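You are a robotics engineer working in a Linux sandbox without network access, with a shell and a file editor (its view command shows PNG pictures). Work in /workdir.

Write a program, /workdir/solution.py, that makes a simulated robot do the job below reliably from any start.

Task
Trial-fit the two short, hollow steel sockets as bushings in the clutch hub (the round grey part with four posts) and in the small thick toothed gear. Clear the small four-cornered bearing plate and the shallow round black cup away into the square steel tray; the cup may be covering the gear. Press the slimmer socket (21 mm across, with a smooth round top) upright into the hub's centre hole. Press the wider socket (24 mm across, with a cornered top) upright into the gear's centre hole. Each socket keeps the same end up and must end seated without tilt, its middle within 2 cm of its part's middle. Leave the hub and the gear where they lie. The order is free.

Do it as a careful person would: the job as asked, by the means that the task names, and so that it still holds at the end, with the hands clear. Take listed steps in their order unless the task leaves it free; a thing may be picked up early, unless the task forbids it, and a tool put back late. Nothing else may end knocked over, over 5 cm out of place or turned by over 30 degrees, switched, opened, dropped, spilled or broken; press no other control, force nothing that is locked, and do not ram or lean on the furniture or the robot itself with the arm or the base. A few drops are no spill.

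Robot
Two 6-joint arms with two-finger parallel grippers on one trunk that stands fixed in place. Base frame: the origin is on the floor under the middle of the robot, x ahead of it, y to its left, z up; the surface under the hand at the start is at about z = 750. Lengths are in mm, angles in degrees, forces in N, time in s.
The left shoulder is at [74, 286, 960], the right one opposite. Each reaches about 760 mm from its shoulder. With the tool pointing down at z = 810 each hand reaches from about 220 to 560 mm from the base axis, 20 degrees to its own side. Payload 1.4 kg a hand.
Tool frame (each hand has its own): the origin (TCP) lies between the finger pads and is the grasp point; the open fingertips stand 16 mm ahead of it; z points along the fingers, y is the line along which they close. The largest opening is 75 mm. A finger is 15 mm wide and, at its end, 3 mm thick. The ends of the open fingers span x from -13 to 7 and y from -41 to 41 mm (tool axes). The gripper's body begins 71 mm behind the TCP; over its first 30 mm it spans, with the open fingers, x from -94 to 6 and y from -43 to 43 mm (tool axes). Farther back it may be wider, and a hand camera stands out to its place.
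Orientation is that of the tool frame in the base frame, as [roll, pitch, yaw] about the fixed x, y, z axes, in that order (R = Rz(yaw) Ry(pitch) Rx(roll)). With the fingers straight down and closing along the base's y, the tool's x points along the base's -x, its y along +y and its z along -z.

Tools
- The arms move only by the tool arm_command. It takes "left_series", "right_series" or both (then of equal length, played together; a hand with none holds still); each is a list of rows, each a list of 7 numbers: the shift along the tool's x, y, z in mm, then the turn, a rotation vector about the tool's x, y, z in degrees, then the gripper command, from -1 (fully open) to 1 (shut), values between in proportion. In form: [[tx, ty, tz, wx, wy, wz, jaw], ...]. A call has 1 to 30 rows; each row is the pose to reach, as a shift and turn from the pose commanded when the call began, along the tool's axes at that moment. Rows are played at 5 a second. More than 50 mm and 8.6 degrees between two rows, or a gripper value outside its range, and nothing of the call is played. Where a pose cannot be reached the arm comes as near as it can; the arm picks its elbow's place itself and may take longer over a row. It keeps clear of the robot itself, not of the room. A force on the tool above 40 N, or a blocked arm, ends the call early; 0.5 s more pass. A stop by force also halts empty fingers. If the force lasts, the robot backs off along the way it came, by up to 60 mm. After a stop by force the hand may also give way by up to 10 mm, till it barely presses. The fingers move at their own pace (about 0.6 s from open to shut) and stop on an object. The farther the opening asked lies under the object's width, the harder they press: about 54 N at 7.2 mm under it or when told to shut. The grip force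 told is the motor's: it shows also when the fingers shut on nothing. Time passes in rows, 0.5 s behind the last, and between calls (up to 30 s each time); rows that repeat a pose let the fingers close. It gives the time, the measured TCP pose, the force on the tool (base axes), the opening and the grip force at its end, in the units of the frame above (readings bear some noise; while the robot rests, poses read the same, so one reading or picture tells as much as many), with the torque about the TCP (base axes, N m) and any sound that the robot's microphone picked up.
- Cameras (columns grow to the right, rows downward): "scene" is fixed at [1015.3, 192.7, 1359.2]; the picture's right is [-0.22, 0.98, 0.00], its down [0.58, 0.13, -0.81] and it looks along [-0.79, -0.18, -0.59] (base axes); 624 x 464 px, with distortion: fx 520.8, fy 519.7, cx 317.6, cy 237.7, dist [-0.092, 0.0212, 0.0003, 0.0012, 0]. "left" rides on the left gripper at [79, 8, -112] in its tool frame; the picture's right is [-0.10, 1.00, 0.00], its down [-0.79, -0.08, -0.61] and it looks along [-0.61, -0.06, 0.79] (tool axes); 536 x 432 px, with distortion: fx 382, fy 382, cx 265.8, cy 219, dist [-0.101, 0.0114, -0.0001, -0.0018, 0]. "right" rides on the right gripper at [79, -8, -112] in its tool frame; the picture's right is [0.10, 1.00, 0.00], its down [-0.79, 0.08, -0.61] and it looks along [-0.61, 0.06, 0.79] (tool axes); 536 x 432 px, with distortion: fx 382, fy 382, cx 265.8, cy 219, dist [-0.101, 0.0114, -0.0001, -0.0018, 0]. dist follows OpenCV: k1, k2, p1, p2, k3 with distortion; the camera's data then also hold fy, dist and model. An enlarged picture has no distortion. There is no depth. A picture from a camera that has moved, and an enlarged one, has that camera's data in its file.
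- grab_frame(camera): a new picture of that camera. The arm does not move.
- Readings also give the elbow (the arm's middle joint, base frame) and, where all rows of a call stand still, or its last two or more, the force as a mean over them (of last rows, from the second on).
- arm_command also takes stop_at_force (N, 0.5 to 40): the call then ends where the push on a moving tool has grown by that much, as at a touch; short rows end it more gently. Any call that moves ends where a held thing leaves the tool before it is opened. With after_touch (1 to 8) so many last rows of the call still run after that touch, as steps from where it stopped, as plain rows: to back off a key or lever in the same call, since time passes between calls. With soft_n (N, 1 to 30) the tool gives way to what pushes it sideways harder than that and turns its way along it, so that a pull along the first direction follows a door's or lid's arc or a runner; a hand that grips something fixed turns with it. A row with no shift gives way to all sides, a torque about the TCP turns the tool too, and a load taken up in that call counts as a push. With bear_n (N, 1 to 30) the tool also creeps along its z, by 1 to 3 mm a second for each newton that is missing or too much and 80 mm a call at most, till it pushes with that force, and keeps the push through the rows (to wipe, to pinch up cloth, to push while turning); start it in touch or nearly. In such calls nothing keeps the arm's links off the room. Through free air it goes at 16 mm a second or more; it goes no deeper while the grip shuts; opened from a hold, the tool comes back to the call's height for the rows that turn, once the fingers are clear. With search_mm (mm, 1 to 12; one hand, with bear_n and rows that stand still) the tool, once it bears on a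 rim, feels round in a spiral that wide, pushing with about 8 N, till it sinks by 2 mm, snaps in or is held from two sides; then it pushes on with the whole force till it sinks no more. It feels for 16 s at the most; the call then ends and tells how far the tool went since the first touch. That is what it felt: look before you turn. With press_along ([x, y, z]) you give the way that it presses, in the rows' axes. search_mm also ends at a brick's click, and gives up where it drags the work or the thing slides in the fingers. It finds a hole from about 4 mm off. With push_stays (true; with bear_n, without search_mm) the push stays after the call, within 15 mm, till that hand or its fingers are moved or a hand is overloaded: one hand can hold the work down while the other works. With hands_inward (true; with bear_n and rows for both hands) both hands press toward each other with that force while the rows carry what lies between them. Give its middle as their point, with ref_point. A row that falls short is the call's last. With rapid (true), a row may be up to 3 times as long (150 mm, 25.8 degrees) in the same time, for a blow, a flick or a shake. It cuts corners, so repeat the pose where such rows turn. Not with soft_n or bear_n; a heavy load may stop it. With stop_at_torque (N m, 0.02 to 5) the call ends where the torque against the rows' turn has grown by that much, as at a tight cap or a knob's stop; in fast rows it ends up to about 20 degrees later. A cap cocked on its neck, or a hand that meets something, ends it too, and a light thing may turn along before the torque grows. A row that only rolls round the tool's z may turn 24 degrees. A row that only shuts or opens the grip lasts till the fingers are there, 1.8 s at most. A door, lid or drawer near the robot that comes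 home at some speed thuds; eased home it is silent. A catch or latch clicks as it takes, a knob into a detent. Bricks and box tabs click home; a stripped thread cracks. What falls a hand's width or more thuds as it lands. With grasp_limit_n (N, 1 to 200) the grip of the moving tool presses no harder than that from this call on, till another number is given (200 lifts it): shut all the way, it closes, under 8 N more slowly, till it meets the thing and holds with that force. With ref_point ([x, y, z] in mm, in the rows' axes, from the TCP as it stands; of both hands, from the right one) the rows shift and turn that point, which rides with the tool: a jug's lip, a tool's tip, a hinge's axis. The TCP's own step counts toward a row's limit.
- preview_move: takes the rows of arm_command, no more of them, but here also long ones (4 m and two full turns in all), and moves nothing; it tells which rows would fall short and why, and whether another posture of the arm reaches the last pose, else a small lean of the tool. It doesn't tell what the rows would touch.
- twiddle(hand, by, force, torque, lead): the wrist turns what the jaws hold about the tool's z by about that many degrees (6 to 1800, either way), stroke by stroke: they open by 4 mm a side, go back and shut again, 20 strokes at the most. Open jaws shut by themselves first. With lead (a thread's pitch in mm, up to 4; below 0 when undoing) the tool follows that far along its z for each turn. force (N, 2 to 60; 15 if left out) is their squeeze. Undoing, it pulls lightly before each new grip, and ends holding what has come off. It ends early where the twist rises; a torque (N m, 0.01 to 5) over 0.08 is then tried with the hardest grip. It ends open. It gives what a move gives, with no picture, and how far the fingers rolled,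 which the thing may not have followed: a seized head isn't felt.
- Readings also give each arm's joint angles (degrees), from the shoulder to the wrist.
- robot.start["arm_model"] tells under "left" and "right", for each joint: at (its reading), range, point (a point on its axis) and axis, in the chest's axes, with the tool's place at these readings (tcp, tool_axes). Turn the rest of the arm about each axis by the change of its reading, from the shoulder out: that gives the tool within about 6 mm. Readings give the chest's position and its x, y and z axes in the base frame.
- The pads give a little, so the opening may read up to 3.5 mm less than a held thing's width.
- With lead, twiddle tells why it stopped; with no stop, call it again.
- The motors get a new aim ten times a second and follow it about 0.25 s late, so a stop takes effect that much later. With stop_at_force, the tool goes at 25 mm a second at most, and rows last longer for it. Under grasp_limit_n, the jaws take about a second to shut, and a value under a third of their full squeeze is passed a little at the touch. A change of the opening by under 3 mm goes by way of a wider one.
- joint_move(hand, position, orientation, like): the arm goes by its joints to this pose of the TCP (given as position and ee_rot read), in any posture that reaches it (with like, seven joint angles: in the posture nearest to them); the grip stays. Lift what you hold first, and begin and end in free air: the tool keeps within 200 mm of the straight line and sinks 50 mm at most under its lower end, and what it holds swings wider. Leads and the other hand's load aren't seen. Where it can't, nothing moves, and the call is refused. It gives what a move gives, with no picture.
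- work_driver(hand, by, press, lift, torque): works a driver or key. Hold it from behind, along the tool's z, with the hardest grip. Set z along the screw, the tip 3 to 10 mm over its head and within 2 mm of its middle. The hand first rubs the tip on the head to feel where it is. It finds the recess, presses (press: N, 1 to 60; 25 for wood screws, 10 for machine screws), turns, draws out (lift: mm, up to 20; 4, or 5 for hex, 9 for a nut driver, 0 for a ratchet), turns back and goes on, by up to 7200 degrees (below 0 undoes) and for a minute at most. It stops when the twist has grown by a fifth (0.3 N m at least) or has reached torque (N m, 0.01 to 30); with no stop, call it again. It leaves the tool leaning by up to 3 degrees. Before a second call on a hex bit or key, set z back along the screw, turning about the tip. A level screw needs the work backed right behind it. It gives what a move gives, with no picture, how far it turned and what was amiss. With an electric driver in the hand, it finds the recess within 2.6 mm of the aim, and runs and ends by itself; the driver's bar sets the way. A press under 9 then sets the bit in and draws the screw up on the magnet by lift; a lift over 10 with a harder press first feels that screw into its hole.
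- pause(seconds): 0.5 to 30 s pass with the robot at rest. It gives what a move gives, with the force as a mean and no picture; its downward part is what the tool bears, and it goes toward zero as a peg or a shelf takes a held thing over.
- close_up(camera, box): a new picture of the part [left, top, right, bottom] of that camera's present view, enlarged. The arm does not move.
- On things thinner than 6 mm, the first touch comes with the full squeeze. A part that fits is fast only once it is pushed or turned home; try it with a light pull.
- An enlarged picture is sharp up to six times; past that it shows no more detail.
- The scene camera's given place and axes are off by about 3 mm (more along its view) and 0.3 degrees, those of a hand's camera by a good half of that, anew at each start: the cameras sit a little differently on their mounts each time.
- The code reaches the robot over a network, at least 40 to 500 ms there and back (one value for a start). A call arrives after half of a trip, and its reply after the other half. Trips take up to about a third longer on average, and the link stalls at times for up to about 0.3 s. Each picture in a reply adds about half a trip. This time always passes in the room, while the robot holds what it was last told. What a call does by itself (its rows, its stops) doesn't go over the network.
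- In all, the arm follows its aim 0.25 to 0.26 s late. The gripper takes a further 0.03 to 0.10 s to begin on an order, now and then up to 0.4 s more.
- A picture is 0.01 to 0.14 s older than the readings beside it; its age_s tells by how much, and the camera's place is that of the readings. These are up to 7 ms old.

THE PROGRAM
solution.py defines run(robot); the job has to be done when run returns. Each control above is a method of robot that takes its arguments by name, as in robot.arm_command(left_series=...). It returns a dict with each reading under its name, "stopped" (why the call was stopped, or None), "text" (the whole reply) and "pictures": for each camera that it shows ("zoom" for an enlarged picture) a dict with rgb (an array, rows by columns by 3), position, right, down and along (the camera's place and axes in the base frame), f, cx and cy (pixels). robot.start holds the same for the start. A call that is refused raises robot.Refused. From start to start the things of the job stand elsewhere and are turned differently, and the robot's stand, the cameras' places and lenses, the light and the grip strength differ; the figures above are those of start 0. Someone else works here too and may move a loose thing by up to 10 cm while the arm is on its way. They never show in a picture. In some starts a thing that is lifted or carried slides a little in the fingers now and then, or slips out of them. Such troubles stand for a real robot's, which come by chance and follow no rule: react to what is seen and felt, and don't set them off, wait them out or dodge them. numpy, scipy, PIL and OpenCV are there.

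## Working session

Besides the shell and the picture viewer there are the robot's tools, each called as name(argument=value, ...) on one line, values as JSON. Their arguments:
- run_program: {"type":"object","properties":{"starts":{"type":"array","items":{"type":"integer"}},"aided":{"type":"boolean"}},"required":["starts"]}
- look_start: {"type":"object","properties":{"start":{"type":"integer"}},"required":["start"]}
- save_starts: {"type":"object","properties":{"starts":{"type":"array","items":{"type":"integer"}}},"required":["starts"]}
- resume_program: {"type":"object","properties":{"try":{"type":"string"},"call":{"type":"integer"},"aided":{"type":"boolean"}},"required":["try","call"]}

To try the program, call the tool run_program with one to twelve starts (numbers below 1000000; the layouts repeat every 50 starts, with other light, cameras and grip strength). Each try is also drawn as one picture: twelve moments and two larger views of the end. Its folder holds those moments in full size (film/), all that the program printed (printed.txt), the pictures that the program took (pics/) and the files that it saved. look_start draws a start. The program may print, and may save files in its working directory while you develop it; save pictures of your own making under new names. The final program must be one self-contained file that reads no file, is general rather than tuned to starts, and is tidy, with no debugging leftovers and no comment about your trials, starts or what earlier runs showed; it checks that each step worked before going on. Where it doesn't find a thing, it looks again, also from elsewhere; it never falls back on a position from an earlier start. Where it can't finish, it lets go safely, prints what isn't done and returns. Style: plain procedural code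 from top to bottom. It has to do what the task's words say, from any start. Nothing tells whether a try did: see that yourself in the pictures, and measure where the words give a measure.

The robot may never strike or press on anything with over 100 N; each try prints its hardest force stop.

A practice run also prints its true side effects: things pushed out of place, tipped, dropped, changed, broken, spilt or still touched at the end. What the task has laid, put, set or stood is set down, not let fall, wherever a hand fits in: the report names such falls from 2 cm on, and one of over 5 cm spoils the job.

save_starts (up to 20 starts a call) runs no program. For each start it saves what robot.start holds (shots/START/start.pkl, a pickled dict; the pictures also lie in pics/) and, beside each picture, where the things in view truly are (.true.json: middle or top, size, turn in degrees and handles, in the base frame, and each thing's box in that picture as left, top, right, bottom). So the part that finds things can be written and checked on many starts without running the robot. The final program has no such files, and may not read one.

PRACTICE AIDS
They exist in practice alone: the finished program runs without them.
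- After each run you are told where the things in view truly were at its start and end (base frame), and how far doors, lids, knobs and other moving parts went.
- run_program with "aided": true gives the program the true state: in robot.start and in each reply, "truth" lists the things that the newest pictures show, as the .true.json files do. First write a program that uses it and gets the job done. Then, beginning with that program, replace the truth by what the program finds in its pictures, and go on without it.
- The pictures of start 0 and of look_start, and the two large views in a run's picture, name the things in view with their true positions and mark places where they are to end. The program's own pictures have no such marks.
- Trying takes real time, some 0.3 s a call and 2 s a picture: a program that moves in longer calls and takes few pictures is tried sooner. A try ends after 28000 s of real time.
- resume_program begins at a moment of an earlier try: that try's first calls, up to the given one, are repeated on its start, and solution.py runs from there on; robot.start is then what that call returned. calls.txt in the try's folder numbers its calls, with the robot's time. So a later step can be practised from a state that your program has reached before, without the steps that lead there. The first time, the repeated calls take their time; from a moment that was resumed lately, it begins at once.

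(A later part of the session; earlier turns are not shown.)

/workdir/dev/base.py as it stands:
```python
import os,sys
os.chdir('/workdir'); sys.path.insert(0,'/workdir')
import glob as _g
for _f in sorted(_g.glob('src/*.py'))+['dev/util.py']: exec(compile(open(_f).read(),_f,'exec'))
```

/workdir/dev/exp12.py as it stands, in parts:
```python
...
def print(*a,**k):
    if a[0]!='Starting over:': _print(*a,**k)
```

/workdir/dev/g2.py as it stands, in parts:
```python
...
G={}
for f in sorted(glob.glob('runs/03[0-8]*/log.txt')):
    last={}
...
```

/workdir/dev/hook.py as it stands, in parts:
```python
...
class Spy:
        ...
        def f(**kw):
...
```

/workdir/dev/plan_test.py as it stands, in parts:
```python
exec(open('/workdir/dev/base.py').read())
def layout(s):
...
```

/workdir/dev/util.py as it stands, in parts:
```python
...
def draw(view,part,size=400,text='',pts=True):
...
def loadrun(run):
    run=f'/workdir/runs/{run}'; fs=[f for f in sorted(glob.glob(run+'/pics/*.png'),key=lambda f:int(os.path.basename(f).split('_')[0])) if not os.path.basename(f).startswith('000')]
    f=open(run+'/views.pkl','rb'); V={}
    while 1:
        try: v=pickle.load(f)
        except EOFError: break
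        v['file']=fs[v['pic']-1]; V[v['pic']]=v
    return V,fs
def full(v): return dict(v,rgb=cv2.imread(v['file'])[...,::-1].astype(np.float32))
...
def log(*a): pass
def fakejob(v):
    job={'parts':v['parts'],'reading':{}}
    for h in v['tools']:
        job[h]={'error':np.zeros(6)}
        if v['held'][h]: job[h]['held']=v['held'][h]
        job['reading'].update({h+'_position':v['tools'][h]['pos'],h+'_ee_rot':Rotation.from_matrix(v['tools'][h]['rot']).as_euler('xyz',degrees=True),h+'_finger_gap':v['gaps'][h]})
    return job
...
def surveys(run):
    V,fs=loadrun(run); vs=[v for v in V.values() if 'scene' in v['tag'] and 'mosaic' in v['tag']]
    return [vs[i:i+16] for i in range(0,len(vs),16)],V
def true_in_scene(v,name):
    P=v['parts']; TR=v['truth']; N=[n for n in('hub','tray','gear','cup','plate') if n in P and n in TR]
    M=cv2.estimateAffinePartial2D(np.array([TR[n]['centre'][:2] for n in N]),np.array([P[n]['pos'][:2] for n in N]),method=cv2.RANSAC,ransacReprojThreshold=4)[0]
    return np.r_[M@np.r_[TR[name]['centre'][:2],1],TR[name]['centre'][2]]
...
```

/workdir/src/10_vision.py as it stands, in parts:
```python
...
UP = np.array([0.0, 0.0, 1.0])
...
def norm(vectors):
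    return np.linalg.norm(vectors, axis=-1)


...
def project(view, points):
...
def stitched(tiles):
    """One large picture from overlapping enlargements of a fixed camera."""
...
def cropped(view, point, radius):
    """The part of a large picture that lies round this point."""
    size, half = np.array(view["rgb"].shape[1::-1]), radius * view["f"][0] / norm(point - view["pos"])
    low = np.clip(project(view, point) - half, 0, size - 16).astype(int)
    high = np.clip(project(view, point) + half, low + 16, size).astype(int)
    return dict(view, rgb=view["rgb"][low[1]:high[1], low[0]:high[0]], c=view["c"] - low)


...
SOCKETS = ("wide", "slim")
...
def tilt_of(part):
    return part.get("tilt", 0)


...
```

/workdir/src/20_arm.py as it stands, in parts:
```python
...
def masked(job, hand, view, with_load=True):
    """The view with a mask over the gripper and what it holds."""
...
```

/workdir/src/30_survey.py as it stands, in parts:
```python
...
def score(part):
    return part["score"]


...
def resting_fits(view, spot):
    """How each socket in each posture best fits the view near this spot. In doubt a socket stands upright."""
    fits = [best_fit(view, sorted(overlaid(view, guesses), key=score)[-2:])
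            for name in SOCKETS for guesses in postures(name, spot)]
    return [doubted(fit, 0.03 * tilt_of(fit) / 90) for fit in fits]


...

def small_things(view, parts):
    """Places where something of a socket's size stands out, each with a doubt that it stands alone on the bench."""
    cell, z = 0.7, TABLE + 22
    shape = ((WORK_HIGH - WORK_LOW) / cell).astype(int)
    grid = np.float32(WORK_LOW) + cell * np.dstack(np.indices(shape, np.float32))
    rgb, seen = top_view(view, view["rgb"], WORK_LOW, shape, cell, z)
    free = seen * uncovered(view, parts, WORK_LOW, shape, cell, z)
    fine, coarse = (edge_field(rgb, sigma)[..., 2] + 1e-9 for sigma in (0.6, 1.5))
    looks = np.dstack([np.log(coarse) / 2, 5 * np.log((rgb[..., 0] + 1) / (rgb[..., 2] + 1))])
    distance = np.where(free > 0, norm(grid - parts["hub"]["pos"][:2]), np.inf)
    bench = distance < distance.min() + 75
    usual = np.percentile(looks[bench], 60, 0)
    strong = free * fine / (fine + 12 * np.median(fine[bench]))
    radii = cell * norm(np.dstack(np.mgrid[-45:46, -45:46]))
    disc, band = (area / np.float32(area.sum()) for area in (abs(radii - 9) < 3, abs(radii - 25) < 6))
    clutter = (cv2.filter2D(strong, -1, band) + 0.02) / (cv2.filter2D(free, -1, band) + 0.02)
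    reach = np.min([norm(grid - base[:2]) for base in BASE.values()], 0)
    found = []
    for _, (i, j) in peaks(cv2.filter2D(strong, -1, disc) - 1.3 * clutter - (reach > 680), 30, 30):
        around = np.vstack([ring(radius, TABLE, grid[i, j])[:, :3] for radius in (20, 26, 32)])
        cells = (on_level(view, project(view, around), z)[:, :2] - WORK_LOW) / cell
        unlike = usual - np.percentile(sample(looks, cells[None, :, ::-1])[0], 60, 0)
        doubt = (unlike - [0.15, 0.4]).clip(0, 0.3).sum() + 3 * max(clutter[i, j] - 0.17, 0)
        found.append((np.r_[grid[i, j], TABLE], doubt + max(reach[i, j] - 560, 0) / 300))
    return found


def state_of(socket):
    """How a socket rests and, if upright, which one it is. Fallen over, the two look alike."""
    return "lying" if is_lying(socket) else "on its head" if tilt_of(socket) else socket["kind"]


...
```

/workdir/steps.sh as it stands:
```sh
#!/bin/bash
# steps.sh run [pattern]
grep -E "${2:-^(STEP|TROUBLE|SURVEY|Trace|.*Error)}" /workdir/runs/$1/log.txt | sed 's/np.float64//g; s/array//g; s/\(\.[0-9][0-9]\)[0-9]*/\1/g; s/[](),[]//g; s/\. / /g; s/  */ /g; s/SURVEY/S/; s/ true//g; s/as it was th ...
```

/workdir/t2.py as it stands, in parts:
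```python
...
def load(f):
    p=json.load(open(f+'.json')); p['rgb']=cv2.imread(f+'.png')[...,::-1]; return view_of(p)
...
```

run_program(starts=[108,139,50,51,54,55,56,59], aided=true)

```text
start 108: the program ran to its end; ended at 1177 s after 774 calls; force stops 5, the hardest at 40 N; side effects: none; picture: runs/039_start108/film.png
truly, at the start (base frame, mm): clutch lifter plate middle [700.0, 19.0, 756.0], turned -90.0 degrees; steel soaking tray middle [475.0, 272.0, 770.0], turned 38.0 degrees; socket middle [501.0, 78.0, 764.0], turned 119.0 degrees; clutch hub middle [590.0, 39.0, 766.0], turned 2.0 degrees; oil spinner cup middle [510.0, -110.0, 772.0], turned -90.0 degrees; socket middle [464.0, -242.0, 764.0], turned -10.0 degrees; primary drive gear middle [510.0, -110.0, 757.0], turned -90.0 degrees; wire brush middle [415.0, -470.0, 770.0], turned 88.0 degrees
truly, at the end (base frame, mm): clutch lifter plate middle [691.0, 51.0, 756.0], turned -97.0 degrees; steel soaking tray middle [475.0, 272.0, 770.0], turned 38.0 degrees; socket middle [589.0, 37.0, 768.0], turned 141.0 degrees; clutch hub middle [589.0, 37.0, 766.0], turned 6.0 degrees; oil spinner cup middle [501.0, 295.0, 761.0], turned -33.0 degrees; socket middle [511.0, -109.0, 765.0], turned 8.0 degrees; primary drive gear middle [511.0, -109.0, 757.0], turned -95.0 degrees; wire brush middle [415.0, -470.0, 770.0], turned 88.0 degrees; oily grey rag middle [440.0, -750.0, 758.0], its own corners [[501.0, -673.0, 751.0], [535.0, -762.0, 751.0], [411.0, -856.0, 751.0], [351.0, -739.0, 749.0]], 72% lying open
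Starting over: the left arm was stopped: stopped in row 4 (left hand): the force on the tool passed its limit at 40 N (the readings are from after the stop); the commanded pose is now the measured one
Starting over: the left arm was stopped: stopped in row 7 (left hand): the force on the tool passed its limit at 40 N (the readings are from after the stop); the commanded pose is now the measured one
While letting go: the left arm was stopped: stopped in row 11 (left hand): the force on the tool passed its limit at 40 N (the readings are from after the stop); the commanded pose is now the measured one
Starting over: the left arm was stopped: stopped in row 21 (left hand): the arm was blocked; the commanded pose is now the measured one
Starting over: the left arm was stopped: stopped in row 5 (left hand): the force on the tool passed its limit at 40 N (the readings are from after the stop); the commanded pose is now the measured one
While letting go: the left arm was stopped: stopped in row 4 (left hand): the force on the tool passed its limit at 40 N (the readings are from after the stop); the commanded pose is now the measured one
Starting over: the slim socket is not as it was thought to be
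Starting over: the slim socket is not as it was thought to be
Starting over: the slim socket is not as it was thought to be
Starting over: the slim socket is not as it was thought to be
Starting over: the slim socket is not as it was thought to be
Starting over: the slim socket is not as it was thought to be
Not done: plate
real 1660 s, cpu 449, calls 774, pics 535

start 139: the program ran to its end; ended at 761 s after 485 calls; force stops 0; side effects: none; picture: runs/039_start139/film.png
truly, at the start (base frame, mm): clutch lifter plate middle [700.0, 19.0, 756.0], turned -90.0 degrees; steel soaking tray middle [461.0, 253.0, 770.0], turned -52.0 degrees; socket middle [409.0, -86.0, 764.0], turned 144.0 degrees; clutch hub middle [481.0, 23.0, 766.0], turned 26.0 degrees; oil spinner cup middle [510.0, -110.0, 772.0], turned -90.0 degrees; socket middle [525.0, -282.0, 764.0], turned -98.0 degrees; primary drive gear middle [510.0, -110.0, 757.0], turned -90.0 degrees; wire brush middle [415.0, -470.0, 770.0], turned 88.0 degrees; blue plastic scraper middle [524.0, -444.0, 761.0], turned 85.0 degrees
truly, at the end (base frame, mm): clutch lifter plate middle [467.0, 304.0, 760.0], turned -42.0 degrees; steel soaking tray middle [461.0, 253.0, 770.0], turned -52.0 degrees; socket middle [482.0, 23.0, 768.0], turned 161.0 degrees; clutch hub middle [482.0, 23.0, 766.0], turned 26.0 degrees; oil spinner cup middle [510.0, 248.0, 761.0], turned -54.0 degrees; socket middle [511.0, -110.0, 765.0], turned -112.0 degrees; primary drive gear middle [511.0, -110.0, 757.0], turned -93.0 degrees; wire brush middle [415.0, -470.0, 770.0], turned 88.0 degrees; oily grey rag middle [440.0, -750.0, 758.0], its own corners [[501.0, -673.0, 751.0], [535.0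, -762.0, 751.0], [411.0, -856.0, 751.0], [351.0, -739.0, 749.0]], 72% lying open
Starting over: the left arm was stopped: stopped in row 13 (left hand): the held thing left the tool; the commanded pose is now the measured one
Starting over: the wide socket is not as it was thought to be
All done.
real 1139 s, cpu 263, calls 485, pics 306

start 50: the program ran to its end; ended at 816 s after 425 calls; force stops 0; side effects: none; picture: runs/039_start50/film.png
truly, at the start (base frame, mm): clutch lifter plate middle [600.0, -31.0, 756.0], turned -90.0 degrees; steel soaking tray middle [378.0, 172.0, 770.0], turned 34.0 degrees; socket middle [286.0, -55.0, 764.0], turned -41.0 degrees; clutch hub middle [429.0, -39.0, 766.0], turned 176.0 degrees; oil spinner cup middle [410.0, -160.0, 772.0], turned -90.0 degrees; socket middle [291.0, -195.0, 764.0], turned 52.0 degrees; primary drive gear middle [410.0, -160.0, 757.0], turned -90.0 degrees; low round stool middle [616.0, 303.0, 833.0], turned -90.0 degrees; wire brush middle [315.0, -520.0, 770.0], turned 88.0 degrees; small nut middle [654.0, 143.0, 752.0], turned -80.0 degrees; used clutch spring middle [638.0, -157.0, 762.0], turned -123.0 degrees; used clutch spring middle [648.0, -141.0, 762.0], turned -123.0 degrees
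truly, at the end (base frame, mm): clutch lifter plate middle [426.0, 163.0, 760.0], turned -56.0 degrees; steel soaking tray middle [378.0, 172.0, 770.0], turned 34.0 degrees; socket middle [430.0, -40.0, 768.0], turned -93.0 degrees; clutch hub middle [430.0, -40.0, 766.0], turned 177.0 degrees; oil spinner cup middle [350.0, 151.0, 761.0], turned -69.0 degrees; socket middle [411.0, -161.0, 765.0], turned 4.0 degrees; primary drive gear middle [410.0, -161.0, 757.0], turned -93.0 degrees; wire brush middle [315.0, -520.0, 770.0], turned 88.0 degrees; oily grey rag middle [340.0, -800.0, 758.0], its own corners [[401.0, -723.0, 751.0], [435.0, -812.0, 751.0], [311.0, -906.0, 751.0], [251.0, -789.0, 749.0]], 72% lying open; blue plastic scraper middle [424.0, -494.0, 761.0], turned 85.0 degrees
Starting over: the plate is not where it was thought to be
Starting over: the left arm was stopped: stopped in row 1 (left hand): the held thing left the tool; the commanded pose is now the measured one
All done.
real 1088 s, cpu 197, calls 425, pics 271

start 51: the program ran to its end; ended at 757 s after 394 calls; force stops 0; side effects: none; picture: runs/039_start51/film.png
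truly, at the start (base frame, mm): clutch lifter plate middle [650.0, 69.0, 756.0], turned -90.0 degrees; steel soaking tray middle [408.0, 279.0, 770.0], turned -124.0 degrees; socket middle [464.0, 134.0, 764.0], turned 44.0 degrees; clutch hub middle [560.0, 80.0, 766.0], turned -90.0 degrees; oil spinner cup middle [460.0, -60.0, 772.0], turned -90.0 degrees; socket middle [364.0, -118.0, 764.0], turned -124.0 degrees; primary drive gear middle [460.0, -60.0, 757.0], turned -90.0 degrees; wire brush middle [365.0, -420.0, 770.0], turned 88.0 degrees; blue plastic scraper middle [474.0, -394.0, 761.0], turned 85.0 degrees
truly, at the end (base frame, mm): clutch lifter plate middle [400.0, 330.0, 760.0], turned -95.0 degrees; steel soaking tray middle [408.0, 279.0, 770.0], turned -124.0 degrees; socket middle [559.0, 80.0, 768.0], turned 46.0 degrees; clutch hub middle [559.0, 80.0, 766.0], turned -89.0 degrees; oil spinner cup middle [435.0, 259.0, 761.0], turned -69.0 degrees; socket middle [465.0, -57.0, 765.0], turned -169.0 degrees; primary drive gear middle [465.0, -57.0, 757.0], turned -92.0 degrees; wire brush middle [365.0, -420.0, 770.0], turned 88.0 degrees; oily grey rag middle [390.0, -700.0, 758.0], its own corners [[451.0, -623.0, 751.0], [486.0, -712.0, 751.0], [361.0, -806.0, 751.0], [301.0, -689.0, 749.0]], 72% lying open
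All done.
real 1007 s, cpu 174, calls 394, pics 247

start 54: the program ran to its end; ended at 647 s after 420 calls; force stops 0; side effects: none; picture: runs/039_start54/film.png
truly, at the start (base frame, mm): clutch lifter plate middle [650.0, -31.0, 756.0], turned -90.0 degrees; steel soaking tray middle [424.0, 184.0, 770.0], turned -161.0 degrees; socket middle [472.0, -41.0, 764.0], turned -7.0 degrees; clutch hub middle [560.0, -20.0, 766.0], turned -90.0 degrees; oil spinner cup middle [460.0, -160.0, 772.0], turned -90.0 degrees; socket middle [325.0, -226.0, 764.0], turned -51.0 degrees; primary drive gear middle [460.0, -160.0, 757.0], turned -90.0 degrees; wire brush middle [365.0, -520.0, 770.0], turned 88.0 degrees; used clutch spring middle [688.0, -157.0, 762.0], turned -123.0 degrees
truly, at the end (base frame, mm): clutch lifter plate middle [469.0, 161.0, 760.0], turned -94.0 degrees; steel soaking tray middle [424.0, 184.0, 770.0], turned -161.0 degrees; socket middle [560.0, -22.0, 768.0], turned -46.0 degrees; clutch hub middle [560.0, -22.0, 766.0], turned -91.0 degrees; oil spinner cup middle [391.0, 172.0, 761.0], turned -69.0 degrees; socket middle [461.0, -160.0, 765.0], turned -61.0 degrees; primary drive gear middle [461.0, -160.0, 757.0], turned -92.0 degrees; wire brush middle [365.0, -520.0, 770.0], turned 88.0 degrees; blue plastic scraper middle [474.0, -494.0, 761.0], turned 85.0 degrees; oily grey rag middle [390.0, -800.0, 758.0], its own corners [[451.0, -723.0, 751.0], [485.0, -812.0, 751.0], [361.0, -906.0, 751.0], [301.0, -789.0, 749.0]], 72% lying open
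Starting over: the plate has moved
All done.
real 1004 s, cpu 169, calls 420, pics 259

start 55: the program ran to its end; ended at 732 s after 515 calls; force stops 0; side effects: none; picture: runs/039_start55/film.png
truly, at the start (base frame, mm): clutch lifter plate middle [473.0, -375.0, 756.0], turned -135.0 degrees; steel soaking tray middle [460.0, -56.0, 770.0], turned 84.0 degrees; socket middle [373.0, -199.0, 764.0], turned 73.0 degrees; clutch hub middle [414.0, -286.0, 766.0], turned 43.0 degrees; oil spinner cup middle [248.0, -332.0, 772.0], turned -135.0 degrees; socket middle [227.0, -446.0, 764.0], turned 70.0 degrees; primary drive gear middle [248.0, -332.0, 757.0], turned -135.0 degrees; used clutch spring middle [411.0, -491.0, 762.0], turned -168.0 degrees; used clutch spring middle [429.0, -487.0, 762.0], turned -168.0 degrees; used clutch spring middle [448.0, -483.0, 762.0], turned -168.0 degrees; used clutch spring middle [469.0, -507.0, 770.0], turned -135.0 degrees; black side panel middle [427.0, -567.0, 762.0], turned -135.0 degrees; socket extension bar middle [563.0, -418.0, 763.0], turned -135.0 degrees; clutch flange bolt middle [425.0, -589.0, 757.0], turned 30.0 degrees; clutch flange bolt middle [464.0, -576.0, 758.0], turned 11.0 degrees; clutch flange bolt middle [444.0, -593.0, 757.0], turned 19.0 degrees
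truly, at the end (base frame, mm): clutch lifter plate middle [496.0, -25.0, 760.0], turned -91.0 degrees; steel soaking tray middle [460.0, -56.0, 770.0], turned 84.0 degrees; socket middle [413.0, -286.0, 768.0], turned 43.0 degrees; clutch hub middle [413.0, -286.0, 766.0], turned 43.0 degrees; oil spinner cup middle [422.0, -54.0, 761.0], turned -105.0 degrees; socket middle [227.0, -446.0, 764.0], turned 70.0 degrees; primary drive gear middle [248.0, -332.0, 757.0], turned -135.0 degrees; blue plastic scraper middle [21.0, -578.0, 761.0], turned 40.0 degrees; wire brush middle [-74.0, -520.0, 770.0], turned 43.0 degrees; small washer middle [254.0, -783.0, 751.0], turned -135.0 degrees; black side panel middle [427.0, -567.0, 762.0], turned -135.0 degrees; used clutch spring middle [411.0, -491.0, 762.0], turned -168.0 degrees; clutch flange bolt middle [425.0, -589.0, 757.0], turned 30.0 degrees; used clutch spring middle [429.0, -487.0, 762.0], turned -168.0 degrees; clutch flange bolt middle [444.0, -593.0, 757.0], turned 19.0 degrees; new friction plate middle [-59.0, -858.0, 760.0], turned -102.0 degrees
Starting over: the right arm was stopped: stopped in row 9 (right hand): the held thing left the tool; the commanded pose is now the measured one
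Starting over: the wide socket is not as it was thought to be
Starting over: the wide socket does not stand in the gear
Starting over: no hand reaches both the wide socket and the gear
Starting over: the wide socket is not as it was thought to be
Starting over: no hand gets round the fallen wide socket
Starting over: no hand gets round the fallen wide socket
Starting over: the wide socket is not as it was thought to be
Not done: wide
real 1166 s, cpu 278, calls 515, pics 377

start 56: the program ran to its end; ended at 741 s after 437 calls; force stops 0; side effects: none; picture: runs/039_start56/film.png
truly, at the start (base frame, mm): clutch lifter plate middle [643.0, 78.0, 756.0], turned -17.0 degrees; steel soaking tray middle [414.0, 156.0, 770.0], turned 141.0 degrees; socket middle [393.0, -42.0, 764.0], turned 119.0 degrees; clutch hub middle [499.0, -41.0, 766.0], turned -1.0 degrees; oil spinner cup middle [460.0, -160.0, 772.0], turned -90.0 degrees; socket middle [402.0, -246.0, 764.0], turned 137.0 degrees; primary drive gear middle [460.0, -160.0, 757.0], turned -90.0 degrees; wire brush middle [365.0, -520.0, 770.0], turned 88.0 degrees; used clutch spring middle [688.0, -157.0, 762.0], turned -123.0 degrees
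truly, at the end (base frame, mm): clutch lifter plate middle [463.0, 162.0, 760.0], turned -16.0 degrees; steel soaking tray middle [414.0, 156.0, 770.0], turned 141.0 degrees; socket middle [499.0, -41.0, 768.0], turned 89.0 degrees; clutch hub middle [499.0, -41.0, 766.0], turned -1.0 degrees; oil spinner cup middle [390.0, 126.0, 761.0], turned -57.0 degrees; socket middle [461.0, -160.0, 765.0], turned 119.0 degrees; primary drive gear middle [461.0, -160.0, 757.0], turned -93.0 degrees; wire brush middle [365.0, -520.0, 770.0], turned 88.0 degrees; blue plastic scraper middle [474.0, -494.0, 761.0], turned 85.0 degrees; oily grey rag middle [390.0, -800.0, 758.0], its own corners [[451.0, -723.0, 751.0], [485.0, -812.0, 751.0], [361.0, -906.0, 751.0], [301.0, -789.0, 749.0]], 72% lying open
Starting over: the socket sits askew in the fingers
All done.
real 1065 s, cpu 182, calls 437, pics 264

start 59: the program ran to its end; ended at 506 s after 337 calls; force stops 0; side effects: none; picture: runs/039_start59/film.png
truly, at the start (base frame, mm): clutch lifter plate middle [650.0, 69.0, 756.0], turned -90.0 degrees; steel soaking tray middle [499.0, 249.0, 770.0], turned -90.0 degrees; socket middle [351.0, 206.0, 764.0], turned 47.0 degrees; clutch hub middle [510.0, 58.0, 766.0], turned -83.0 degrees; oil spinner cup middle [460.0, -60.0, 772.0], turned -90.0 degrees; socket middle [455.0, -136.0, 764.0], turned -180.0 degrees; primary drive gear middle [460.0, -60.0, 757.0], turned -90.0 degrees; low round stool middle [665.0, 403.0, 833.0], turned -90.0 degrees; wire brush middle [365.0, -420.0, 770.0], turned 88.0 degrees
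truly, at the end (base frame, mm): clutch lifter plate middle [533.0, 216.0, 760.0], turned -81.0 degrees; steel soaking tray middle [500.0, 249.0, 770.0], turned -90.0 degrees; socket middle [510.0, 58.0, 768.0], turned 53.0 degrees; clutch hub middle [510.0, 58.0, 766.0], turned -82.0 degrees; oil spinner cup middle [462.0, 250.0, 761.0], turned -55.0 degrees; socket middle [464.0, -58.0, 765.0], turned -170.0 degrees; primary drive gear middle [463.0, -58.0, 757.0], turned -94.0 degrees; oily grey rag middle [390.0, -700.0, 758.0], its own corners [[451.0, -623.0, 751.0], [486.0, -712.0, 751.0], [361.0, -806.0, 751.0], [301.0, -689.0, 749.0]], 72% lying open; wire brush middle [365.0, -420.0, 770.0], turned 88.0 degrees
All done.
real 855 s, cpu 158, calls 337, pics 209
```

```bash
cd /workdir; ./steps.sh 039_start55 "^(STEP|TROUBLE)|options|sighted (wide|slim)|plan (wide|slim)" | cut -c1-420 | sed "s/'//g"; ./steps.sh 039_start108 "^(STEP|TROUBLE)|drag|plan plate|sighted slim|TRUE (plate|hub)" | sed "s/'//g; s/ 756.0//g; s/ 766.0//g; s/ 0 750 7[68]2.0//g; s/TRUE //g; s/the left arm was stopped: stopped in//g" | cut -c1-480
```

```text
 options 0.76 slim 368 -205 0 0.65 wide 367 -205 0 0.53 wide 368 -205 180 0.51 slim 368 -206 180 0.47 ;
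* cup;TROUBLE the right arm was stopped: stopped in row 9 right hand: the held thing left the tool; the commanded po; options 0.77 slim 368 -205 0 0.64 wide 367 -205 0 0.55 wide 368 -206 180 0.52 slim 368 -206 180 0.46 ;
* cup; options 0.76 slim 368 -205 0 0.63 wide 368 -205 0 0.54 wide 368 -206 180 0.53 slim 368 -206 180 0.48 ;
* plate; options 0.77 slim 368 -205 0 0.65 wide 367 -205 0 0.55 wide 368 -206 180 0.53 slim 368 -206 180 0.47 ;
* wide; plan wide 10.38 right 60.9 48; plan wide 10.34 right 60.9 48; sighted wide lying 627.9 -310.4 750 21.4 14.6 0 0.43 yaw -32.9; plan wide 10.52 right -32.9 33; plan wide 10.54 right -32.9 36; sighted wide lying 609 -312.8 750 -18.9 -2.4 0 0.3 yaw -111.1;TROUBLE the wide socket is not ; options 0.76 slim 368 -205 0 0.63 wide 368 -205 0 0.55 wide 368 -206 180 0.52 slim 368 -206 180 0.46 ;
* wide; plan wide 0.27 right 0.0 0; plan wide 0.28 right 0.0 0;TROUBLE the wide socket does not stand in the gear; options 0.77 slim 368 -205 0 0.64 wide 368 -205 0 0.55 wide 368 -205 180 0.53 slim 368 -206 180 0.42 ;
* wide; plan wide inf ;TROUBLE no hand reaches both the wide socket and the gear; options 0.76 slim 368 -205 0 0.62 wide 368 -205 0 0.54 wide 368 -206 180 0.5 slim 368 -206 180 0.46 ;
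* wide; plan wide 0.28 right -3.3 0; sighted wide slim 367.8 -205.5 750 0.2 -0.3 0 0.73 yaw 13.2;TROUBLE the wide socket is not ; options 1.06 slim 368 -205 0 0.43 slim 464 -516 0 0.42 slim 409 -293 0 0.35 slim 464 -517 180 0.33 w;
* wide; plan wide inf ;TROUBLE no hand gets round the fallen wide socket; options 1.07 slim 368 -205 0 0.43 slim 464 -516 0 0.42 slim 409 -293 0 0.35 slim 464 -517 180 0.29 w;
* wide; plan wide inf ;TROUBLE no hand gets round the fallen wide socket; options 1.06 slim 368 -205 0 0.46 slim 464 -517 0 0.42 slim 409 -293 0 0.38 slim 464 -517 180 0.3 wi;
* wide; plan wide 0.40 right -13.6 3; plan wide 0.37 right -13.6 3; sighted wide on its head 470 -515 750 5.9 2.2 0 0.75 yaw 116.9;TROUBLE the wide socket is not ; options 1.08 slim 368 -205 0 0.65 slim 464 -517 180 0.58 wide 464 -517 180 0.42 slim 409 -293 0 0.31 ;
* slim; plan slim 0.00 right 14.0 12; sighted slim slim 367.8 -205.4 750 0.1 -0.2 0 0.83 yaw 14.1; sighted slim slim 367.9 -205.6 750 0.1 -0.2 0 0.81 yaw 14.1; options 1.2 slim 408 -293 0 0.72 slim 408 -293 0 0.67 slim 464 -516 180 0.53 wide 464 -517 180 0.29 ;
 plate 700.0 19.0 -90.0 0 750.0 762.0; hub 590.0 39.0 2.0 0 750.0 782.0;
* cup;
* plate; plan plate 4.74 left -35.8 48; plan plate 5.33 left -35.8 48;TROUBLE  row 4 left hand: the force on the tool passed its limit at 40 N t;
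* plate; plan plate inf ; drag 2.84 {hand: right shift: -12.5 21.7 0 doubt: 0}; drag 5.08 {hand: right shift: -24.1 -6.5 0 doubt: 1.6};
* plate; plan plate inf ; drag 2.98 {hand: left shift: -12.9 48.3 0 doubt: 1.6}; drag 2.28 {hand: left shift: -12.9 48.3 0 doubt: 0};TROUBLE  row 7 left hand: the force on the tool passed its limit at 40 N t;TROUBLE in let_go  row 11 left hand: the force on the tool passed its limi;
* plate; plan plate inf ; drag 2.73 {hand: left shift: -12.9 48.3 0 doubt: 1.6}; drag 2.13 {hand: left shift: -12.9 48.3 0 doubt: 1.6}; plate 701.0 19.0 -90.0 0 750.0 762.0; plate 699.0 24.0 -90.0 0 750.0 762.0; plate 698.0 35.0 -92.0 0 750.0 762.0;
* plate; plan plate 3.69 left -34.7 48;TROUBLE  row 21 left hand: the arm was blocked; the commanded pose is now ;
* plate; plan plate 3.63 left -34.7 48; plan plate 3.59 left -34.7 48;TROUBLE  row 5 left hand: the force on the tool passed its limit at 40 N t;TROUBLE in let_go  row 4 left hand: the force on the tool passed its limit;
* plate; plan plate inf ; drag 2.18 {hand: left shift: -25 43.3 0 doubt: 1.6}; drag 1.76 {hand: left shift: -25 43.3 0 doubt: 1.6}; plate 701.0 33.0 -92.0 0 750.0 762.0; plate 699.0 36.0 -93.0 0 750.0 762.0; plate 694.0 47.0 -95.0 0 750.0 762.0; plate 691.0 51.0 -97.0 0 750.0 762.0;
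* wide;
* slim; sighted slim lying 513.3 66.3 750 17.6 -12.5 0 0.32 yaw 80.1;TROUBLE the slim socket is not ;
* slim; sighted slim slim 511 140.9 750 -0.3 -0.1 0 0.71 yaw 57.2; sighted slim lying 530.4 112.7 750 19.5 -28.3 0 0.54 yaw 68.6;TROUBLE the slim socket is not ;
* slim; sighted slim slim 511.1 140.8 750 -0.2 -0.3 0 0.7 yaw 57.1; sighted slim slim 511.1 140.6 750 -0 -0.2 0 0.48 yaw -2.7;TROUBLE the slim socket is not ;
* slim; sighted slim slim 511 140.8 750 -0.3 -0.3 0 0.71 yaw 57.2; sighted slim slim 511.1 140.7 750 0.1 -0.1 0 0.48 yaw 57.0;TROUBLE the slim socket is not ;
* slim; sighted slim slim 511.1 140.7 750 -0.2 -0.3 0 0.71 yaw 57.2; sighted slim slim 511.1 140.5 750 0 -0.2 0 0.51 yaw -2.3;TROUBLE the slim socket is not ;
* slim; sighted slim slim 511.1 140.8 750 -0.1 -0.3 0 0.69 yaw 57.1; sighted slim lying 530.2 112.8 750 19.1 -27.9 0 0.53 yaw 67.7;TROUBLE the slim socket is not ;
* slim; sighted slim slim 511.1 140.8 750 -0.2 -0.3 0 0.71 yaw 57.2; sighted slim slim 511.1 140.5 750 0.1 -0.3 0 0.52 yaw -2.4; hub 590.0 37.0 6.0 0 750.0 782.0; hub 589.0 38.0 5.0 0 750.0 782.0; hub 589.0 37.0 6.0 0 750.0 782.0; hub 590.0 36.0 6.0 0 750.0 782.0; hub 589.0 37.0 6.0 0 750.0 782.0;
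```

```bash
cd /workdir && cat > /tmp/b.py <<'E'
exec(open('/workdir/dev/base.py').read())
S,V=surveys('039_start55')
large=stitched([full(v) for v in S[3]])
ks=sorted(V); v=[V[k] for k in ks if k>S[3][-1]['pic'] and V[k]['tag'].startswith('look')][0]
P={k:p for k,p in v['parts'].items() if k not in SOCKETS}
w=true_in_scene(v,'wide'); print(w)
im=np.ascontiguousarray(large['rgb'][...,::-1].astype(np.uint8))
for i,(p,d) in enumerate(small_things(large,P)):
    c=project(large,p+14*UP).astype(int); cv2.circle(im,tuple(c),40,(0,255,0) if d<0.5 else (0,0,255),2); cv2.putText(im,'%d:%.2f'%(i,d),tuple(c+[20,-35]),0,1,(0,255,255),2)
c=project(large,w).astype(int); cv2.circle(im,tuple(c),60,(255,0,0),3)
cv2.imwrite('v/a.png',cv2.resize(im,None,fx=0.6,fy=0.6,interpolation=cv2.INTER_AREA))
E
python /tmp/b.py
```

```text
[ 222.3  -453.34  764.  ]
```

View /workdir/v/a.png

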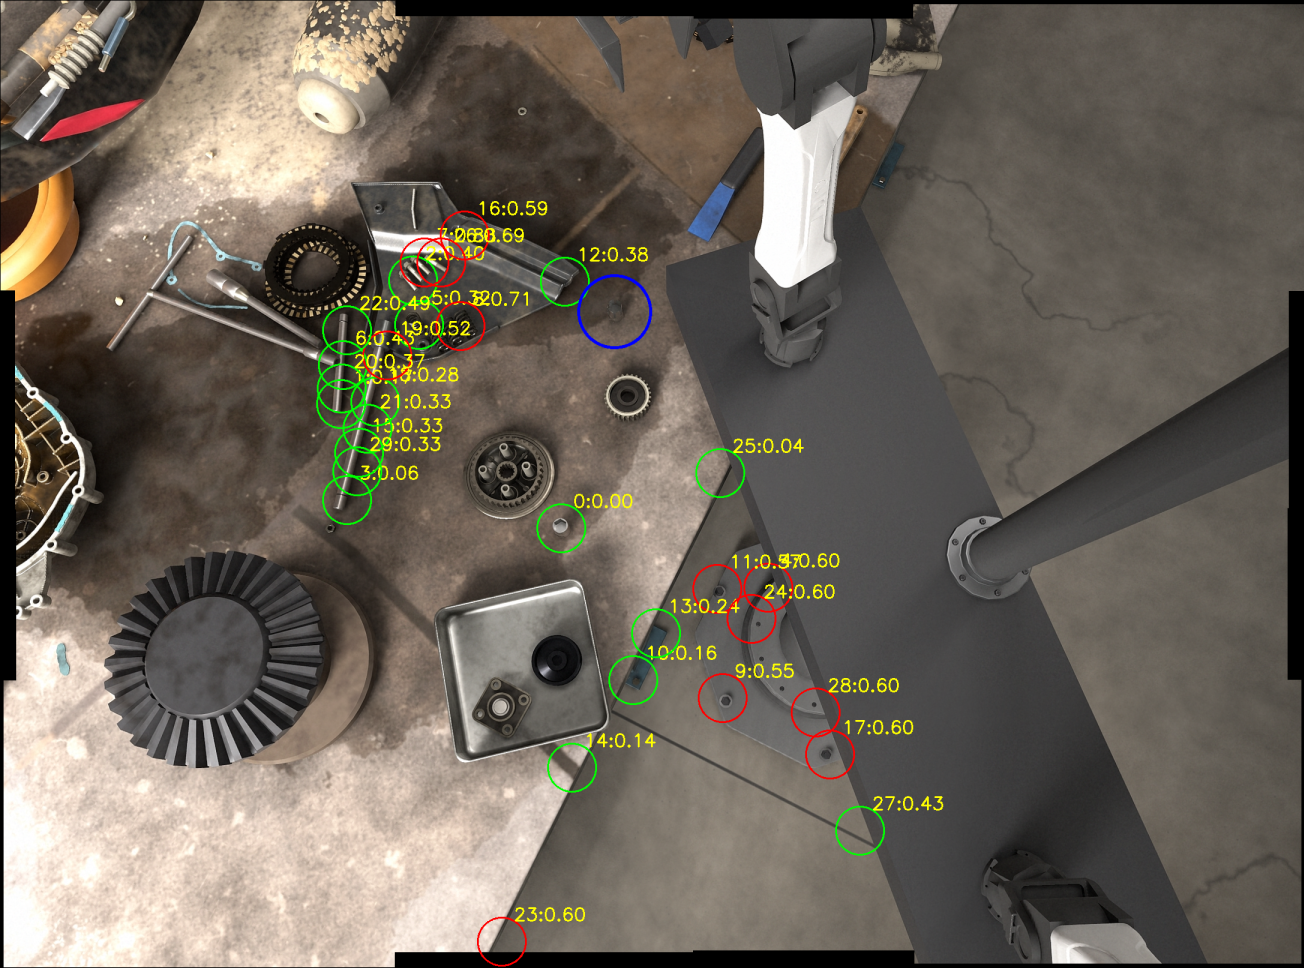

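```bash
cd /workdir && cat > /tmp/b.py <<'E'
exec(open('/workdir/dev/base.py').read())
S,V=surveys('039_start55')
large=stitched([full(v) for v in S[3]])
w=np.array([222.3,-453.3,750]); ims=[]
c=cropped(large,w,55)
F=resting_fits(c,w); print([(f['kind'],tilt_of(f),round(score(f),2),f['pos'][:2].round()) for f in F])
ims+=[draw(c,F[0],300,pts=False),draw(c,F[0],300)]
V,_=loadrun('039_start108')
Z=[v for v in V.values() if 'sight_socket' in v['tag']]
print([(v['pic'],v['tools']['left']['pos'].round(),v['tools']['right']['pos'].round()) for v in Z[4:7]])
for v in Z[5:7]:
    z=masked(fakejob(v),v['tag'].split()[1],full(v)); F=resting_fits(z,v['parts']['slim']['pos']); print([(f['kind'],tilt_of(f),round(score(f),2),f['pos'][:2].round()) for f in F])
    ims+=[cv2.resize(cv2.imread(v['file']),(372,300)),draw(z,F[3],300)][v is Z[5]:]
cv2.imwrite('v/a.png',np.hstack(ims))
E
python /tmp/b.py | sed 's/array//g'
```

```text
[('wide', 0, 0.5, ([ 221., -455.])), ('wide', 90, 0.33, ([ 222., -454.])), ('wide', 180, 0.36, ([ 220., -459.])), ('slim', 0, 0.46, ([ 222., -451.])), ('slim', 90, 0.34, ([ 222., -455.])), ('slim', 180, 0.37, ([ 222., -450.]))]
[(345, ([508., 146., 778.]), ([ 119., -589., 1005.])), (371, ([509., 144., 809.]), ([ 119., -589., 1005.])), (373, ([509., 146., 777.]), ([ 119., -589., 1005.]))]
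[('wide', 0, 0.48, ([510., 143.])), ('wide', 90, 0.26, ([505., 135.])), ('wide', 180, 0.35, ([517., 130.])), ('slim', 0, 0.7, ([511., 141.])), ('slim', 90, 0.25, ([506., 133.])), ('slim', 180, 0.43, ([512., 139.]))]
[('wide', 0, 0.23, ([511., 140.])), ('wide', 80, 0.48, ([530., 113.])), ('wide', 180, 0.3, ([512., 137.])), ('slim', 0, 0.48, ([511., 141.])), ('slim', 90, 0.27, ([531., 113.])), ('slim', 180, 0.37, ([513., 138.]))]
```

View /workdir/v/a.png

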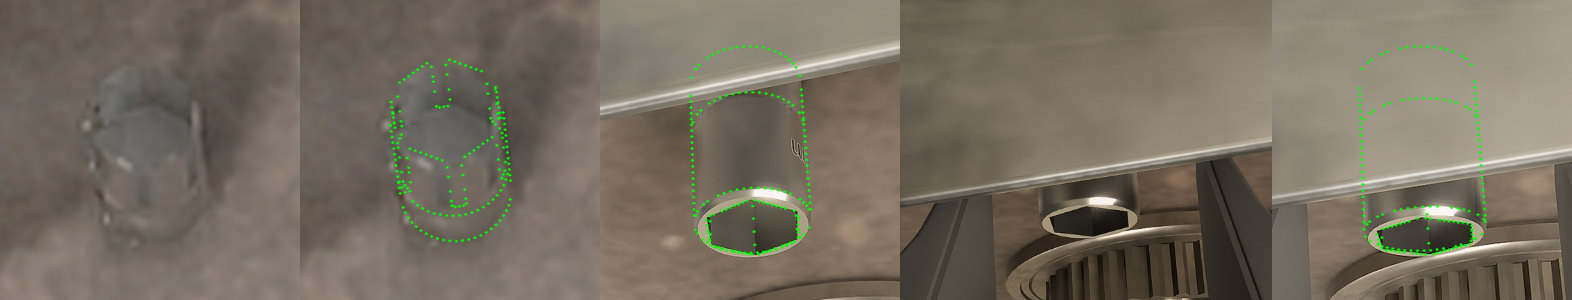

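```bash
cd /workdir && sed -n '/^def peaks/,/^$/p' src/10_vision.py; cat > dev/g3.py <<'E'
exec(open('/workdir/dev/base.py').read())
s=open('src/30_survey.py').read(); s=s[s.index('def small_things'):s.index('def state_of')]
exec(s.replace('for _, (i, j)','for val, (i, j)').replace('680), 30, 30)','680), 100, 30)').replace('/ 300))','/ 300, val))'))
R={}
for r in sorted(glob.glob('runs/0[23]*')):
    if os.path.exists(r+'/views.pkl') and 'TRUE' in open(r+'/log.txt').read(3000) and int(r[5:8])>=21: R[int(r.split('start')[1])]=os.path.basename(r)
out={}
for k in sorted(R)[int(sys.argv[1])::2]:
    try:
        S,V=surveys(R[k]); large=stitched([full(v) for v in S[0]])
        v=[V[j] for j in sorted(V) if j>S[0][-1]['pic'] and V[j]['tag'].startswith('look')][0]; v['truth']=S[0][-1]['truth']
        P={n:p for n,p in v['parts'].items() if n not in SOCKETS}; T=small_things(large,P)
        out[k]=(R[k],T,{n:true_in_scene(v,n) for n in SOCKETS if n in v['truth']},P)
    except Exception as e: print(k,repr(e))
pickle.dump(out,open('/tmp/g3_%s.pkl'%sys.argv[1],'wb'))
E
(python dev/g3.py 0 &) ; python dev/g3.py 1; sleep 15; python - <<'E'
import pickle,numpy as np
O={**pickle.load(open('/tmp/g3_0.pkl','rb')),**pickle.load(open('/tmp/g3_1.pkl','rb'))}
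print(len(O))
for k in sorted(O):
    run,T,tr,P=O[k]
    for n,p in tr.items():
        d=[np.linalg.norm((t[0]-p)[:2]) for t in T]; i=int(np.argmin(d))
        rk=[sum(t[2]-c*t[1]>T[i][2]-c*T[i][1] for t in T) for c in(0.3,0.6,1)]
        if i>3 or d[i]>10 or T[i][1]>0.1: print(k,n,'rank',i,'d%.0f doubt %.2f val %.2f'%(d[i],T[i][1],T[i][2]),rk,'val30 %.2f'%T[29][2])
E
```

```text
def peaks(image, count, apart):
    """The image's highest values that lie this far apart, each with its row and column."""
    image, found = np.array(image, np.float32), []
    for _ in range(count):
        _, value, _, place = cv2.minMaxLoc(image)
        cv2.circle(image, place, apart, -9, -1)
        found.append((value, place[::-1]))
    return found

0 IndexError('list index out of range')
45
2 wide rank 4 d1 doubt 0.00 val 0.32 [np.int64(1), np.int64(1), np.int64(1)] val30 0.19
6 wide rank 6 d1 doubt 0.07 val 0.28 [np.int64(3), np.int64(2), np.int64(1)] val30 0.17
8 slim rank 5 d2 doubt 0.00 val 0.35 [np.int64(2), np.int64(1), np.int64(1)] val30 0.18
10 wide rank 7 d8 doubt 0.05 val 0.28 [np.int64(2), np.int64(2), np.int64(2)] val30 0.14
11 slim rank 12 d1 doubt 0.03 val 0.26 [np.int64(2), np.int64(2), np.int64(2)] val30 0.16
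13 wide rank 4 d0 doubt 0.02 val 0.30 [np.int64(1), np.int64(1), np.int64(1)] val30 0.12
15 wide rank 4 d2 doubt 0.00 val 0.32 [np.int64(1), np.int64(1), np.int64(1)] val30 0.15
16 wide rank 8 d2 doubt 0.00 val 0.23 [np.int64(2), np.int64(2), np.int64(2)] val30 0.15
17 wide rank 0 d6 doubt 0.13 val 0.41 [np.int64(1), np.int64(1), np.int64(1)] val30 0.15
21 slim rank 7 d2 doubt 0.00 val 0.27 [np.int64(1), np.int64(1), np.int64(1)] val30 0.16
22 wide rank 4 d1 doubt 0.00 val 0.30 [np.int64(1), np.int64(0), np.int64(0)] val30 0.16
22 slim rank 0 d3 doubt 0.17 val 0.39 [np.int64(0), np.int64(1), np.int64(1)] val30 0.16
23 slim rank 4 d1 doubt 0.00 val 0.38 [np.int64(2), np.int64(2), np.int64(2)] val30 0.16
26 slim rank 0 d1 doubt 0.11 val 0.44 [np.int64(1), np.int64(1), np.int64(1)] val30 0.18
27 wide rank 5 d0 doubt 0.17 val 0.28 [np.int64(1), np.int64(2), np.int64(6)] val30 0.15
27 slim rank 14 d1 doubt 0.28 val 0.20 [np.int64(15), np.int64(25), np.int64(27)] val30 0.15
31 wide rank 13 d1 doubt 0.00 val 0.25 [np.int64(3), np.int64(2), np.int64(2)] val30 0.18
31 slim rank 5 d2 doubt 0.00 val 0.36 [np.int64(0), np.int64(0), np.int64(0)] val30 0.18
50 wide rank 8 d1 doubt 0.01 val 0.25 [np.int64(0), np.int64(0), np.int64(0)] val30 0.16
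50 slim rank 7 d1 doubt 0.07 val 0.25 [np.int64(1), np.int64(1), np.int64(1)] val30 0.16
55 wide rank 37 d2 doubt 0.00 val 0.15 [np.int64(10), np.int64(5), np.int64(4)] val30 0.18
56 wide rank 6 d0 doubt 0.10 val 0.29 [np.int64(3), np.int64(5), np.int64(5)] val30 0.14
58 slim rank 4 d1 doubt 0.00 val 0.35 [np.int64(1), np.int64(1), np.int64(1)] val30 0.14
59 slim rank 6 d1 doubt 0.00 val 0.28 [np.int64(2), np.int64(1), np.int64(1)] val30 0.16
89 wide rank 0 d1 doubt 0.21 val 0.50 [np.int64(0), np.int64(0), np.int64(1)] val30 0.14
89 slim rank 4 d1 doubt 0.00 val 0.34 [np.int64(2), np.int64(1), np.int64(0)] val30 0.14
108 slim rank 4 d1 doubt 0.00 val 0.32 [np.int64(1), np.int64(1), np.int64(1)] val30 0.15
```

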